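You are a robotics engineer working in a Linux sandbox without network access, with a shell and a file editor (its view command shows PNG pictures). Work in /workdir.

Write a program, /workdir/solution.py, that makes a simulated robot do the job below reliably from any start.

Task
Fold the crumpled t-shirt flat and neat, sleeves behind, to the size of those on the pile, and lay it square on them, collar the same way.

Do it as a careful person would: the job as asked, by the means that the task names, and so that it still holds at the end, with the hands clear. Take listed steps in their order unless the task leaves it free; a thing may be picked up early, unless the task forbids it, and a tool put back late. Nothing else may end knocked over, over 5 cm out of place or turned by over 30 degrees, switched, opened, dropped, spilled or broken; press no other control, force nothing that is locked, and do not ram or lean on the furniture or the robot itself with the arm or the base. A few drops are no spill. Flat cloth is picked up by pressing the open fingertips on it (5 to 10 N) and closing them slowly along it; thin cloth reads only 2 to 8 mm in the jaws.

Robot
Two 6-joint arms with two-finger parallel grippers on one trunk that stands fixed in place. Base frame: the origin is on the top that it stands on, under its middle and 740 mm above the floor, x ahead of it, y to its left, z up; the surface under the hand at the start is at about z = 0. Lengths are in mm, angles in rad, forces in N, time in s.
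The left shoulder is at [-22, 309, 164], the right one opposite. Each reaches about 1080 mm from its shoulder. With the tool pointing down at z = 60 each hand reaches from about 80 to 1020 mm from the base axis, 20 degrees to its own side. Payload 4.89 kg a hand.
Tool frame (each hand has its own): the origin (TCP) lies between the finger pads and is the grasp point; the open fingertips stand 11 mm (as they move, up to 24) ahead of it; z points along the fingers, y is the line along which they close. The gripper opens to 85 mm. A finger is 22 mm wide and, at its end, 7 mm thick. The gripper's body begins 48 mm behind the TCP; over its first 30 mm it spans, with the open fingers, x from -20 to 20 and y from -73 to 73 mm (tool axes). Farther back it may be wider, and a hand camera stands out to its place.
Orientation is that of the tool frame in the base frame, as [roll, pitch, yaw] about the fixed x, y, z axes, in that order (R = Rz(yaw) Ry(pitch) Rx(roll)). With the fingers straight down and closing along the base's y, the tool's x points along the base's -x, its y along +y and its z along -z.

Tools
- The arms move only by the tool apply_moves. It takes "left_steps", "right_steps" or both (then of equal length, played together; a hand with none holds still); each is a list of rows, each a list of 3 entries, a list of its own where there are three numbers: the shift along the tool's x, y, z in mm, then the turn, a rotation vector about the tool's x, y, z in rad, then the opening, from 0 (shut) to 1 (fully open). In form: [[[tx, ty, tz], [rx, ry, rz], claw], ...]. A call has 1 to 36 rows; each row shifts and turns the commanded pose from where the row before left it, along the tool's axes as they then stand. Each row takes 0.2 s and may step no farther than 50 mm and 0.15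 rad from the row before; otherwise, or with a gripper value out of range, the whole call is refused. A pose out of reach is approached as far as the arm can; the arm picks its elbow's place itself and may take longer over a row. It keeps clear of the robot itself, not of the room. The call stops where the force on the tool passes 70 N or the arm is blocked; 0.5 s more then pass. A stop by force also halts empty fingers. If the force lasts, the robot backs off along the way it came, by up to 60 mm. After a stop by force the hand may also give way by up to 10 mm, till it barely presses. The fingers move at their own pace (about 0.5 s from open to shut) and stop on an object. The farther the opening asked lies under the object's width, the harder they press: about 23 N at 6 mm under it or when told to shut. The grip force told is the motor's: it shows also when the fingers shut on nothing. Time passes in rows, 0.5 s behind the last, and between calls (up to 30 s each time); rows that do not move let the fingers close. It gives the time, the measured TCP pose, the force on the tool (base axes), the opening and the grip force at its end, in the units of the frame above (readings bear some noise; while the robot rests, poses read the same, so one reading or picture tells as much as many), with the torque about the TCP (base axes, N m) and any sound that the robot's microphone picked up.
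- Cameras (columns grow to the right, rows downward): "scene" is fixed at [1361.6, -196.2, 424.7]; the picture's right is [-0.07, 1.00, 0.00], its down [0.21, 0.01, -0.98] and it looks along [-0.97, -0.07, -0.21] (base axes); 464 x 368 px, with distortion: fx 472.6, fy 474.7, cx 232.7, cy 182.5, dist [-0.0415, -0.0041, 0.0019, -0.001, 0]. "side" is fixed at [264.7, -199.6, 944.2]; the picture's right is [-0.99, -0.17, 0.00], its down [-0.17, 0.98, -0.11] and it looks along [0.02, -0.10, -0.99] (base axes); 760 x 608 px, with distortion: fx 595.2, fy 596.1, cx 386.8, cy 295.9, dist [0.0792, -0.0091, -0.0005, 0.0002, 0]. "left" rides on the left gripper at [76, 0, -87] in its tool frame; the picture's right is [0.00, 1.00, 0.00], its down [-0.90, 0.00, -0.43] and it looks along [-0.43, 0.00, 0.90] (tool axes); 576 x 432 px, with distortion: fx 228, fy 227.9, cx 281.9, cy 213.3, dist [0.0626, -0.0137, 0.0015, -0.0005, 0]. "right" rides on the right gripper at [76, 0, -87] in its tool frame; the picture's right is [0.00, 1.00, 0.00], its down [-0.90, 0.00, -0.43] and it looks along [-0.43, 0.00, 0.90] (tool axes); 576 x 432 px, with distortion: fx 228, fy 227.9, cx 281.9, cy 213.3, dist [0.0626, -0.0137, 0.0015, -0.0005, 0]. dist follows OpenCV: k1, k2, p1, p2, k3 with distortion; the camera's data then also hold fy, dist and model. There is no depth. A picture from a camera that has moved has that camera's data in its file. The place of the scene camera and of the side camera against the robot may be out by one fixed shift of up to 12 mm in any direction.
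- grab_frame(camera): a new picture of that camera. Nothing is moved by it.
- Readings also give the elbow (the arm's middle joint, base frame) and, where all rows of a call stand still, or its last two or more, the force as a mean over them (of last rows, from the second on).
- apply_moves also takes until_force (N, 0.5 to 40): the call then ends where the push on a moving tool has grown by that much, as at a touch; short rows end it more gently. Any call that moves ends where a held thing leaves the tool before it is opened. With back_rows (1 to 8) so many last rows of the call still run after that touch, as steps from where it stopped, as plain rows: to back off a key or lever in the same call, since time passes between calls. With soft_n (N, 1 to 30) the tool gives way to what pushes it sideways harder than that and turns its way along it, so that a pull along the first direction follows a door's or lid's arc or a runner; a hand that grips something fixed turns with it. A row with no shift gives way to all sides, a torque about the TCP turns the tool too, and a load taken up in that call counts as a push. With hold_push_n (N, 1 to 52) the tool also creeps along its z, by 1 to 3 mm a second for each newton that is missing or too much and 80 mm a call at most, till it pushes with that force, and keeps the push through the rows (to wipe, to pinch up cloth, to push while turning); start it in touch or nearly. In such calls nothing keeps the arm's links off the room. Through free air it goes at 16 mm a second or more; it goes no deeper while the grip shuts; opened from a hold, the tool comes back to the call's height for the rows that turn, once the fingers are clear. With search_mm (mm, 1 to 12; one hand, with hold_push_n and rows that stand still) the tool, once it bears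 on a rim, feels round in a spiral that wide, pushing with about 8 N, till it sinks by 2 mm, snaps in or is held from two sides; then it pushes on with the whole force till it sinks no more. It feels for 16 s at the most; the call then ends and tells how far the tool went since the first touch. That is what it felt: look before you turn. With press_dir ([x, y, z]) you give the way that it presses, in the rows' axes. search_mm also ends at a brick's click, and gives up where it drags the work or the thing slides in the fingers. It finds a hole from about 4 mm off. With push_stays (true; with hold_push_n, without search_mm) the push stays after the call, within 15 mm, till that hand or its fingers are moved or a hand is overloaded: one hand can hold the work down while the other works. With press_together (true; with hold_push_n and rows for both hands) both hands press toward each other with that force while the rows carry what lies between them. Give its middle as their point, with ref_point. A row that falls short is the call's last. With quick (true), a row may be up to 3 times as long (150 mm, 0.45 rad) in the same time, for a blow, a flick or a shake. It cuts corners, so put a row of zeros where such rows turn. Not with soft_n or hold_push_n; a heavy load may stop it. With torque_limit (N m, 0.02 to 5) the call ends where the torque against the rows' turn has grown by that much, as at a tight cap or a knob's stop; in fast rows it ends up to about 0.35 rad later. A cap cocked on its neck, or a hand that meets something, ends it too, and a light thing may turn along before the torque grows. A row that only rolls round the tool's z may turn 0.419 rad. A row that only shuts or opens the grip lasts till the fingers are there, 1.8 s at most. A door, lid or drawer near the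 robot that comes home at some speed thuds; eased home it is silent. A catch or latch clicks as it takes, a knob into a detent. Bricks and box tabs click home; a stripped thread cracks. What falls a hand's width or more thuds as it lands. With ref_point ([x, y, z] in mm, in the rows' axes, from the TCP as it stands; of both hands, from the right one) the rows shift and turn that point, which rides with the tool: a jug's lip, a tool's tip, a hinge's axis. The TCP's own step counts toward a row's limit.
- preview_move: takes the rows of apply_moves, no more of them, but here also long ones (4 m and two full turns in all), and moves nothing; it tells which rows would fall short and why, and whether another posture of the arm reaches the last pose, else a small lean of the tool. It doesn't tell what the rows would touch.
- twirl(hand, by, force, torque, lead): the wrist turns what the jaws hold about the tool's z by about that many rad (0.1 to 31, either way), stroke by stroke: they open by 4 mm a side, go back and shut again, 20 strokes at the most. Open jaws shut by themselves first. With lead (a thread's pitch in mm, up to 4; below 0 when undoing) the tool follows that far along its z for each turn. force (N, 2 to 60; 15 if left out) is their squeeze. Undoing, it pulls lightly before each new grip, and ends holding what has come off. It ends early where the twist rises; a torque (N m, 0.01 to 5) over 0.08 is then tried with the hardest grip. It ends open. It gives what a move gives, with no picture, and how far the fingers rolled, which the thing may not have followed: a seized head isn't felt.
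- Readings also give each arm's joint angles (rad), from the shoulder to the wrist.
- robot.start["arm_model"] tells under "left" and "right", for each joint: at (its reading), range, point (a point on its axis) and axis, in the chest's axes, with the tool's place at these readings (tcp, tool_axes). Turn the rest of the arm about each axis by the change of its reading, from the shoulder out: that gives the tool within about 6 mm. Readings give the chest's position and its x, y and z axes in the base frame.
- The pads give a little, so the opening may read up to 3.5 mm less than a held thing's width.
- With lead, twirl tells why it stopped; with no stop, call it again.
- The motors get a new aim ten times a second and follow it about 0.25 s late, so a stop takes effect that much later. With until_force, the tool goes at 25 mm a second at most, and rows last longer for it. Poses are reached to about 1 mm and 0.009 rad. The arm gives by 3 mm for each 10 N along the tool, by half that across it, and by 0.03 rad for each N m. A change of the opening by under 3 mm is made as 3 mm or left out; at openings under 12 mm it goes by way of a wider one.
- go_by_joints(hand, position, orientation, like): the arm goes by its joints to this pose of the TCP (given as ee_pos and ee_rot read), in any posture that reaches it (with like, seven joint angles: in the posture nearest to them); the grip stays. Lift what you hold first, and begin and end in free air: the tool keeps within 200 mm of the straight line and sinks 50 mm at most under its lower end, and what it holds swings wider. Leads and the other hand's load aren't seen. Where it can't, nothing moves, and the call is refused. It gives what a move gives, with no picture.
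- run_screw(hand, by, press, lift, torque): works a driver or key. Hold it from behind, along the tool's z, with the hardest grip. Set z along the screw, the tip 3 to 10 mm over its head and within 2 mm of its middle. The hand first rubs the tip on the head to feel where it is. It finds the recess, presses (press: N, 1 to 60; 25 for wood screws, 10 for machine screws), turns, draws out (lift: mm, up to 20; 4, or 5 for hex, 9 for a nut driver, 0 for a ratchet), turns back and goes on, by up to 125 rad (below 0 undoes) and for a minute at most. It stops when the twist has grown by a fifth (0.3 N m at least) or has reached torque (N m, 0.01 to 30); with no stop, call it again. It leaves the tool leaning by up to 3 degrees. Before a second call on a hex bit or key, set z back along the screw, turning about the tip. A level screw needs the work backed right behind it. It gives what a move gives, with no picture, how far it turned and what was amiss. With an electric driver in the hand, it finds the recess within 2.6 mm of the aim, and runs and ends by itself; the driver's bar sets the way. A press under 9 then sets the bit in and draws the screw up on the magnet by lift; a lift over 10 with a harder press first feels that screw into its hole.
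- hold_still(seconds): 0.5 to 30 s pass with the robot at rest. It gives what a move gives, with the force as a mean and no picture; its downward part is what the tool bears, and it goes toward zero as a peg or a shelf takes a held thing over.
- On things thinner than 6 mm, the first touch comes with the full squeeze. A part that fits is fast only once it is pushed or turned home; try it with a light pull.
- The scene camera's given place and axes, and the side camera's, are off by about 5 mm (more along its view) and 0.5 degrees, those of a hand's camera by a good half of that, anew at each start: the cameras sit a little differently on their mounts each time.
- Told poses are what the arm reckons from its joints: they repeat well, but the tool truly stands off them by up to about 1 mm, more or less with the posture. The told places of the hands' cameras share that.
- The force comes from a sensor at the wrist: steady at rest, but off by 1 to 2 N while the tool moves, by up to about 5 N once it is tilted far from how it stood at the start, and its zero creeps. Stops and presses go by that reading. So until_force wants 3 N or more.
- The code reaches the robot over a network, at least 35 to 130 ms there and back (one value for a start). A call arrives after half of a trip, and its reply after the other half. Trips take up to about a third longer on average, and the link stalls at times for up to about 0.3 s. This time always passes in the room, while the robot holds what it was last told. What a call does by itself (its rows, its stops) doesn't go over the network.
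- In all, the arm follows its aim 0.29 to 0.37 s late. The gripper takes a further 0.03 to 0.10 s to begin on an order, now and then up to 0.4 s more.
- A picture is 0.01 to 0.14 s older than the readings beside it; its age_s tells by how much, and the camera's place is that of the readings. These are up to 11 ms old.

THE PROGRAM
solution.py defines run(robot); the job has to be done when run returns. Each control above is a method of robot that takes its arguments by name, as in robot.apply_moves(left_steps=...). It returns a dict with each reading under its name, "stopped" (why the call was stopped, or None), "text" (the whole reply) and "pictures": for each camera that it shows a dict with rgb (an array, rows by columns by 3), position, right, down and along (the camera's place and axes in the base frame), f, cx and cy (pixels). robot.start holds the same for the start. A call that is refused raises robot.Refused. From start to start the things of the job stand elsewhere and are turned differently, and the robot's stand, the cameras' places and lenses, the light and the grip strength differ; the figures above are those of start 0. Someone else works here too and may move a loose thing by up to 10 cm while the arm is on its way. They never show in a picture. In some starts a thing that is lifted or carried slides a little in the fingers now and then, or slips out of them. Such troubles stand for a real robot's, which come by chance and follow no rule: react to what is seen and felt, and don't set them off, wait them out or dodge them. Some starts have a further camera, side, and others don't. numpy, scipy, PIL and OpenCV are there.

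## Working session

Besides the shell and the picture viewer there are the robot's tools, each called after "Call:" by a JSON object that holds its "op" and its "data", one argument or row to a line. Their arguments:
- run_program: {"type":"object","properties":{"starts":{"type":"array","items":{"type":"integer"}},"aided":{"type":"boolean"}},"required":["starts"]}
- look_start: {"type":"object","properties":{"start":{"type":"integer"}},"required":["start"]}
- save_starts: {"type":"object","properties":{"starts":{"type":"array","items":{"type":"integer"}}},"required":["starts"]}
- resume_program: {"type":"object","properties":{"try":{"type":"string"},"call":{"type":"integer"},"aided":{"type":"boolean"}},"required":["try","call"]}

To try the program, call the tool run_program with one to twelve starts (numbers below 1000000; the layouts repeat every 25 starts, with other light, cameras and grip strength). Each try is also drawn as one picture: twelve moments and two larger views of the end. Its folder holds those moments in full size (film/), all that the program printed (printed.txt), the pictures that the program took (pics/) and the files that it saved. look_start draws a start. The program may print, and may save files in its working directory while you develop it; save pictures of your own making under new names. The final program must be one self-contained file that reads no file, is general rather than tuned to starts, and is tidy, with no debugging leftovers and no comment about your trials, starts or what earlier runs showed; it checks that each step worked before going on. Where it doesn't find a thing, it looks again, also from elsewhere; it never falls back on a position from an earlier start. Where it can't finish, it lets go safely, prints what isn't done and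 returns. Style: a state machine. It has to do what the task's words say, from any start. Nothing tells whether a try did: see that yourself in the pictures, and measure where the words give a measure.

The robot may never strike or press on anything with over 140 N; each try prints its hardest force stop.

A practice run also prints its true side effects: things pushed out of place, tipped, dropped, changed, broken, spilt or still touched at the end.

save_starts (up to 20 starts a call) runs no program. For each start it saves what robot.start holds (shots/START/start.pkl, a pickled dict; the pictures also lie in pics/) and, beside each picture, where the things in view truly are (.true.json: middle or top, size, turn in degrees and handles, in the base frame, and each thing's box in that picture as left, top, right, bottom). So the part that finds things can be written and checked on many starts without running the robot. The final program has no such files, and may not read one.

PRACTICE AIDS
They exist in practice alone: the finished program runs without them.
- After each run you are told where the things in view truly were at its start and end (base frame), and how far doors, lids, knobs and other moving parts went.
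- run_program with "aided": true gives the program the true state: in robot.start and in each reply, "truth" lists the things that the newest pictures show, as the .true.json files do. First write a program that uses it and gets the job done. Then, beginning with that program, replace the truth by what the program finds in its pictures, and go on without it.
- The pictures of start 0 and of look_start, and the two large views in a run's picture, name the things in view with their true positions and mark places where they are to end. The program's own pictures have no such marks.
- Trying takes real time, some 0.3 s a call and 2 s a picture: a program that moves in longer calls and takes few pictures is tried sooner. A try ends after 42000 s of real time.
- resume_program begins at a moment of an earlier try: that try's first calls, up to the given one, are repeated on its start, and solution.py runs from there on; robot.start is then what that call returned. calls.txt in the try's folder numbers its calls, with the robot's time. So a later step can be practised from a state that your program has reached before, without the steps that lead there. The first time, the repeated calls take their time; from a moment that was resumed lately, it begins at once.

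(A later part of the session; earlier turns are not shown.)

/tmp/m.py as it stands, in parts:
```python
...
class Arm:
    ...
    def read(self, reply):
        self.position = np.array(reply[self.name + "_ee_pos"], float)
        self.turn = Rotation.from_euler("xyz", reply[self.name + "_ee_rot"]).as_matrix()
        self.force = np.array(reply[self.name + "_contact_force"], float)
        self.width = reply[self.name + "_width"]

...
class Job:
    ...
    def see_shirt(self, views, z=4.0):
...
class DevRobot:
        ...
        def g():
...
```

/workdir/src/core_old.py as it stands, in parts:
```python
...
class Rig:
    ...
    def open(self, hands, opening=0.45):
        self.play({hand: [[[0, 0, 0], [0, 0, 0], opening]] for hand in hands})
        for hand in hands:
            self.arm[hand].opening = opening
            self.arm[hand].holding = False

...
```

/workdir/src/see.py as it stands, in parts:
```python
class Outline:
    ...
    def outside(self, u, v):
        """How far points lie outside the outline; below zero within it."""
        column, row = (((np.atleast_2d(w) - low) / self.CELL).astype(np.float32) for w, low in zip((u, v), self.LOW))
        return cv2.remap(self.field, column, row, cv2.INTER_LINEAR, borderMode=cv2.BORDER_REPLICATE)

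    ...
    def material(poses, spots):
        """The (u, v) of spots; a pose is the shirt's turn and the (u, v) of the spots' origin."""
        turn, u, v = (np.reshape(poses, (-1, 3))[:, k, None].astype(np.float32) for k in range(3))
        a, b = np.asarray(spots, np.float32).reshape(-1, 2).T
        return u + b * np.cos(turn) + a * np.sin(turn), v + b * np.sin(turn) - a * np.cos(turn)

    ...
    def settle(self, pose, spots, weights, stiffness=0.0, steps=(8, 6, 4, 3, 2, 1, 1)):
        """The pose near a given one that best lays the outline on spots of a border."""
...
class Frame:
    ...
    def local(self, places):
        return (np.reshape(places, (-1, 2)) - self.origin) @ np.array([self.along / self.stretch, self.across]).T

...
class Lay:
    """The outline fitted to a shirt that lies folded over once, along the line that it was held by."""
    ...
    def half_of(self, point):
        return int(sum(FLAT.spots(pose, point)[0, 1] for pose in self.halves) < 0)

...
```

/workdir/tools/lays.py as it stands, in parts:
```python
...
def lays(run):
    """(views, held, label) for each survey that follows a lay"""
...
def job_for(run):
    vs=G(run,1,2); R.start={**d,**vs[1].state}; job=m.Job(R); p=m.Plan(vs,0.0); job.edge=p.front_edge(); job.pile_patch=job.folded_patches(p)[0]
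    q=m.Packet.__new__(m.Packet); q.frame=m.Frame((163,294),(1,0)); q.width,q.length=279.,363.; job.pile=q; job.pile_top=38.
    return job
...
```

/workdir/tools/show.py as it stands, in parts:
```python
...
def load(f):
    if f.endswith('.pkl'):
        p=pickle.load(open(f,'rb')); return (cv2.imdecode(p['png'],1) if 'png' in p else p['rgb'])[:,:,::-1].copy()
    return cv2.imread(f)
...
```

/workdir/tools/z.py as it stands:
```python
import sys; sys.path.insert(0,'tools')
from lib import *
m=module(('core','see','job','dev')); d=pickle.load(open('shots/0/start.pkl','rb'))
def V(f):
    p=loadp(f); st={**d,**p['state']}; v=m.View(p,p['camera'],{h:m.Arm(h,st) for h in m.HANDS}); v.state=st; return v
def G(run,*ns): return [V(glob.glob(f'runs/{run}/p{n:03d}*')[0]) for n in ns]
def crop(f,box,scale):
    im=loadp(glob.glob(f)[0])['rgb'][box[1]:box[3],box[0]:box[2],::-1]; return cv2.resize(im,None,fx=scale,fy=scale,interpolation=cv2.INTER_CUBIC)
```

View /workdir/view/a.png

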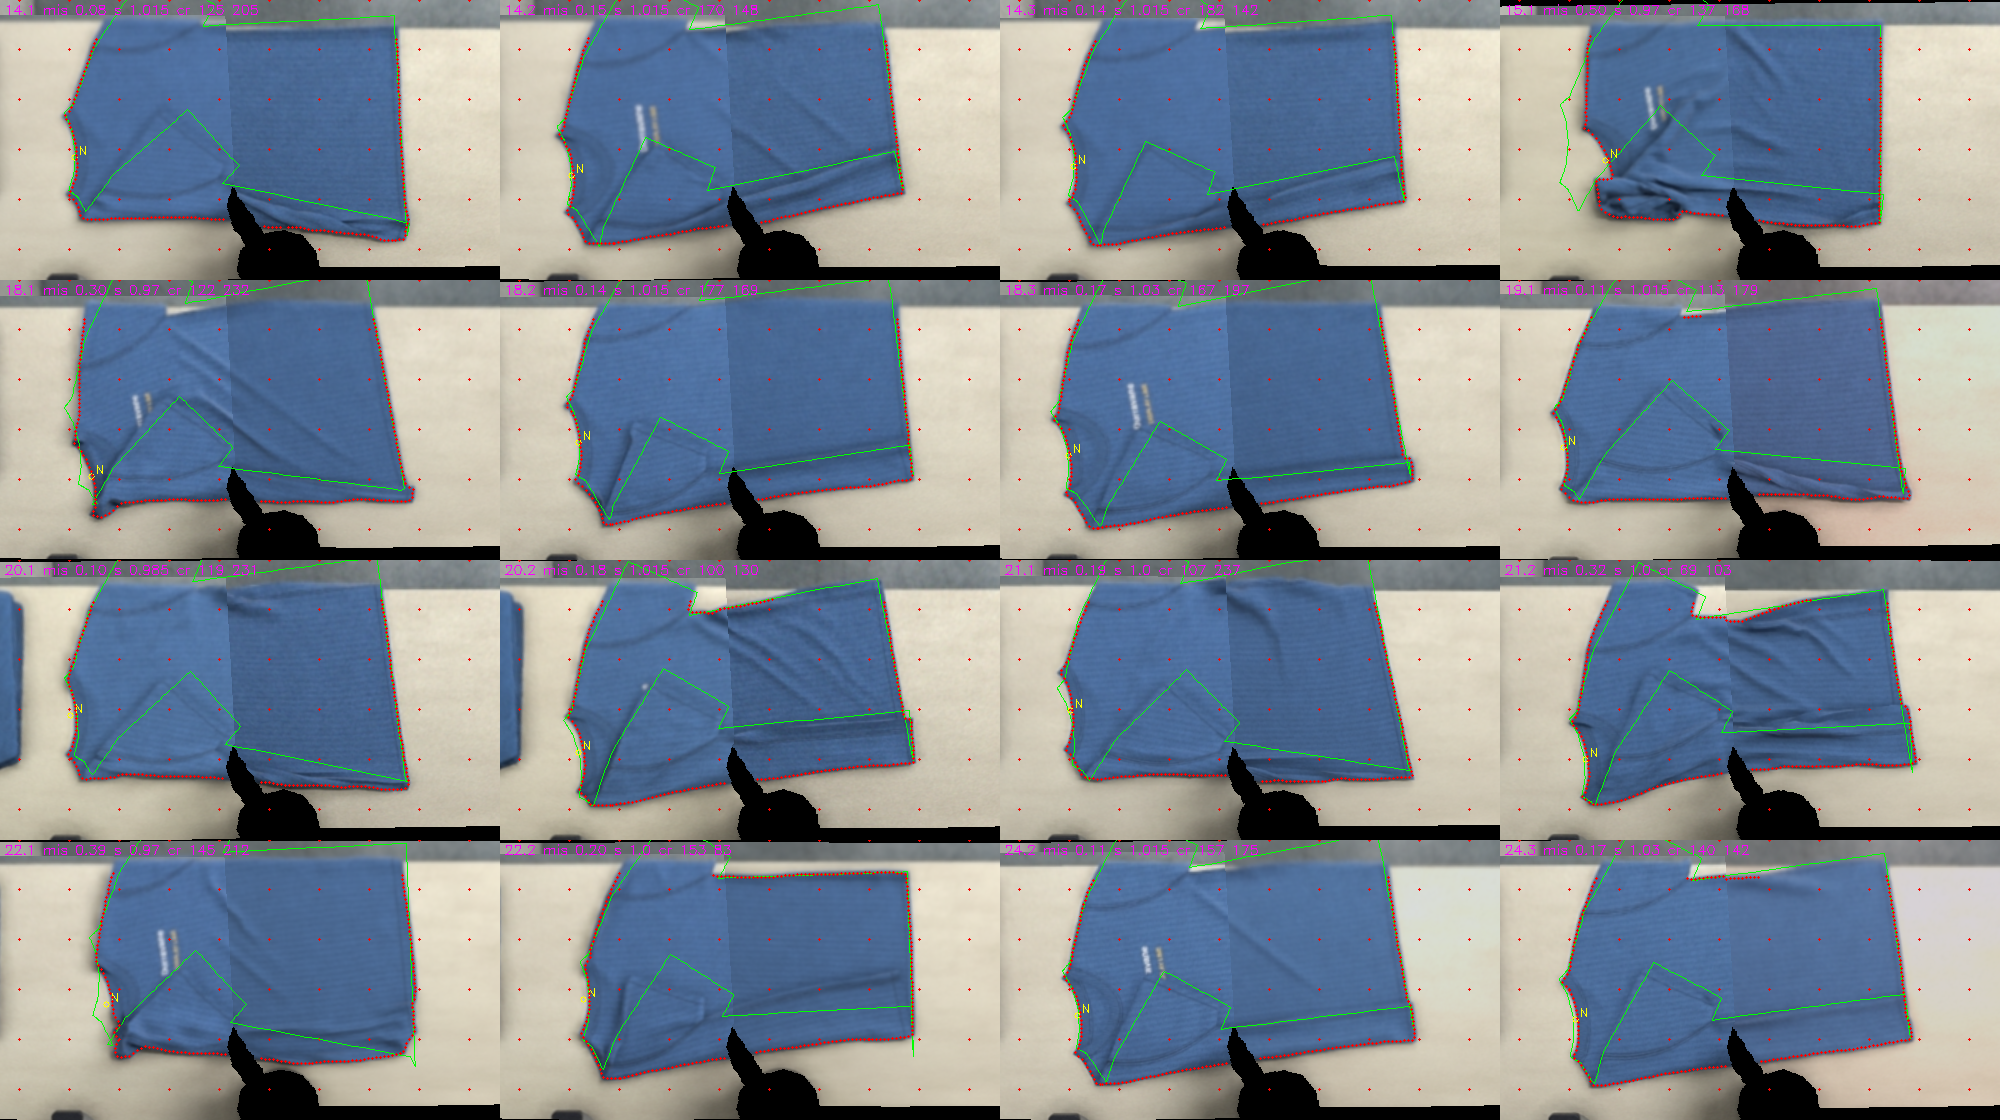

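```bash
cd /workdir; cat > /tmp/b.py <<'E'
exec(open('tools/lays.py').read())
out=[]
for n in range(13,25):
    run=f'016_start{n}'; job=job_for(run)
    for k,(pics,ends,lab) in enumerate(lays(run)[:4]):
        vs=G(run,*pics); s=job.see_shirt(vs)
        T=[t for t in vs[1].state['truth'] if 'neck' in t][0]
        lay=m.Lay(s,ends,np.array([[145,62],[180,640.]]) if k else None)
        half=lay.half_of((0,17)); spots=lay.crease.local(s.border); spots=spots[spots[:,1]>18]*lay.MIRROR[half]
        out.append((n,k,lay.halves[half],spots,(lay.crease.local(T['neck'][:2])*lay.MIRROR[half])[0]))
pickle.dump(out,open('/tmp/collars.pkl','wb'))
E
python /tmp/b.py; cat > /tmp/c.py <<'E'
exec(open('tools/z.py').read())
F=m.FLAT; data=pickle.load(open('/tmp/collars.pkl','rb')); im=np.full((420,1500,3),255,'u1')
def fit(pose,spots,sig,point=(0,17)):
    c=F.spots(pose,point)[0]; w=np.exp(-(np.sum((spots-c)**2,1)/sig**2)**2)+1e-6; best=[]
    for du in range(-45,46,15):
        p=F.settle(np.r_[pose[0],point[0]+du,point[1]],spots-c,w,0.0,(8,8,6,4,3,2,1,1))
        best.append((np.minimum(np.abs(F.outside(*F.material(p,spots-c))[0]),12)@w/w.sum(),du,p))
    cost,_,p=min(best); return cost,p,c,w
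for sig in (110,140,170):
  E=[]
  for n,k,pose,spots,N in data:
    cost,p,c,w=fit(pose,spots,sig); u,v=F.material(p,N-c); u0,v0=F.material(pose,N)
    E.append((u[0,0],v[0,0]-17,u0[0,0],cost))
    if sig==140:
        print(n,k,'cost %.1f du %.0f dv %.0f  global du %.0f'%(cost,u[0,0],v[0,0]-17,u0[0,0]))
        if cost<2.6:
            u,v=F.material(p,spots-c)
            for a,b in zip(u[0],v[0]): cv2.circle(im,(int(750+3*a),int(60+3*b)),1,(200,100,0),-1)
  E=np.array(E); g=E[:,3]<4; print(sig,g.sum(),np.abs(E[g]).mean(0),np.abs(E[g]).max(0))
cv2.polylines(im,[np.round(F.corners*3+[750,60]).astype('i4')],True,(0,0,255),1); cv2.imwrite('view/a.png',im)
E
python /tmp/c.py
```

```text
110 41 [ 6.60961424  6.66096117 14.11537429  1.75441041] [107.09515381  14.0265131   67.62689209   3.9498648 ]
13 0 cost 1.7 du 2 dv -5  global du -11
13 1 cost 1.9 du 5 dv -5  global du 1
14 0 cost 3.7 du 5 dv 0  global du -6
14 1 cost 1.5 du 9 dv -6  global du 13
14 2 cost 2.9 du 14 dv -7  global du 21
14 3 cost 2.5 du 10 dv -7  global du 21
15 0 cost 4.7 du -2 dv -8  global du -2
15 1 cost 8.4 du 55 dv 46  global du 33
15 2 cost 4.3 du -108 dv 1  global du -54
15 3 cost 0.9 du -2 dv -10  global du -22
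16 0 cost 2.1 du -3 dv -5  global du -4
16 1 cost 1.5 du -1 dv -5  global du -6
16 2 cost 2.6 du -0 dv -5  global du -7
16 3 cost 1.5 du -5 dv -6  global du -12
17 0 cost 1.9 du -6 dv -6  global du -20
17 1 cost 0.8 du 1 dv -5  global du 12
17 2 cost 1.4 du 5 dv -5  global du 11
17 3 cost 2.6 du 3 dv -4  global du -6
18 0 cost 1.3 du -3 dv -5  global du -10
18 1 cost 2.4 du 12 dv -4  global du 68
18 2 cost 2.0 du 2 dv -4  global du 14
18 3 cost 2.8 du 7 dv -4  global du 14
19 0 cost 1.7 du -4 dv -10  global du -12
19 1 cost 1.0 du -2 dv -7  global du 3
19 2 cost 2.4 du -3 dv -6  global du -8
19 3 cost 1.8 du -7 dv -6  global du -9
20 0 cost 2.2 du 4 dv -10  global du -12
20 1 cost 1.9 du 5 dv -14  global du -3
20 2 cost 2.1 du 6 dv -11  global du -9
20 3 cost 2.5 du -5 dv -12  global du -32
21 0 cost 1.3 du -2 dv -5  global du -5
21 1 cost 2.3 du 0 dv -6  global du -30
21 2 cost 1.2 du 7 dv -7  global du 7
21 3 cost 1.7 du -5 dv -7  global du -48
22 0 cost 7.7 du -178 dv 33  global du -102
22 1 cost 5.6 du 40 dv -7  global du 57
22 2 cost 2.0 du 3 dv -14  global du -2
22 3 cost 2.7 du 7 dv -14  global du 2
23 0 cost 2.7 du -1 dv -3  global du -4
23 1 cost 2.2 du -3 dv -7  global du -29
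24 0 cost 2.4 du 1 dv -1  global du -2
24 1 cost 2.4 du 6 dv -6  global du 9
24 2 cost 2.6 du 7 dv -7  global du 14
24 3 cost 2.4 du 4 dv -6  global du 5
140 39 [ 4.54934239  6.54130097 13.40608096  2.03294827] [13.95696831 14.07637501 67.62689209  3.74030012]
170 38 [ 4.84819943  6.67335741 13.597131    2.21896468] [13.95696831 14.14918709 67.62689209  3.35737472]
```

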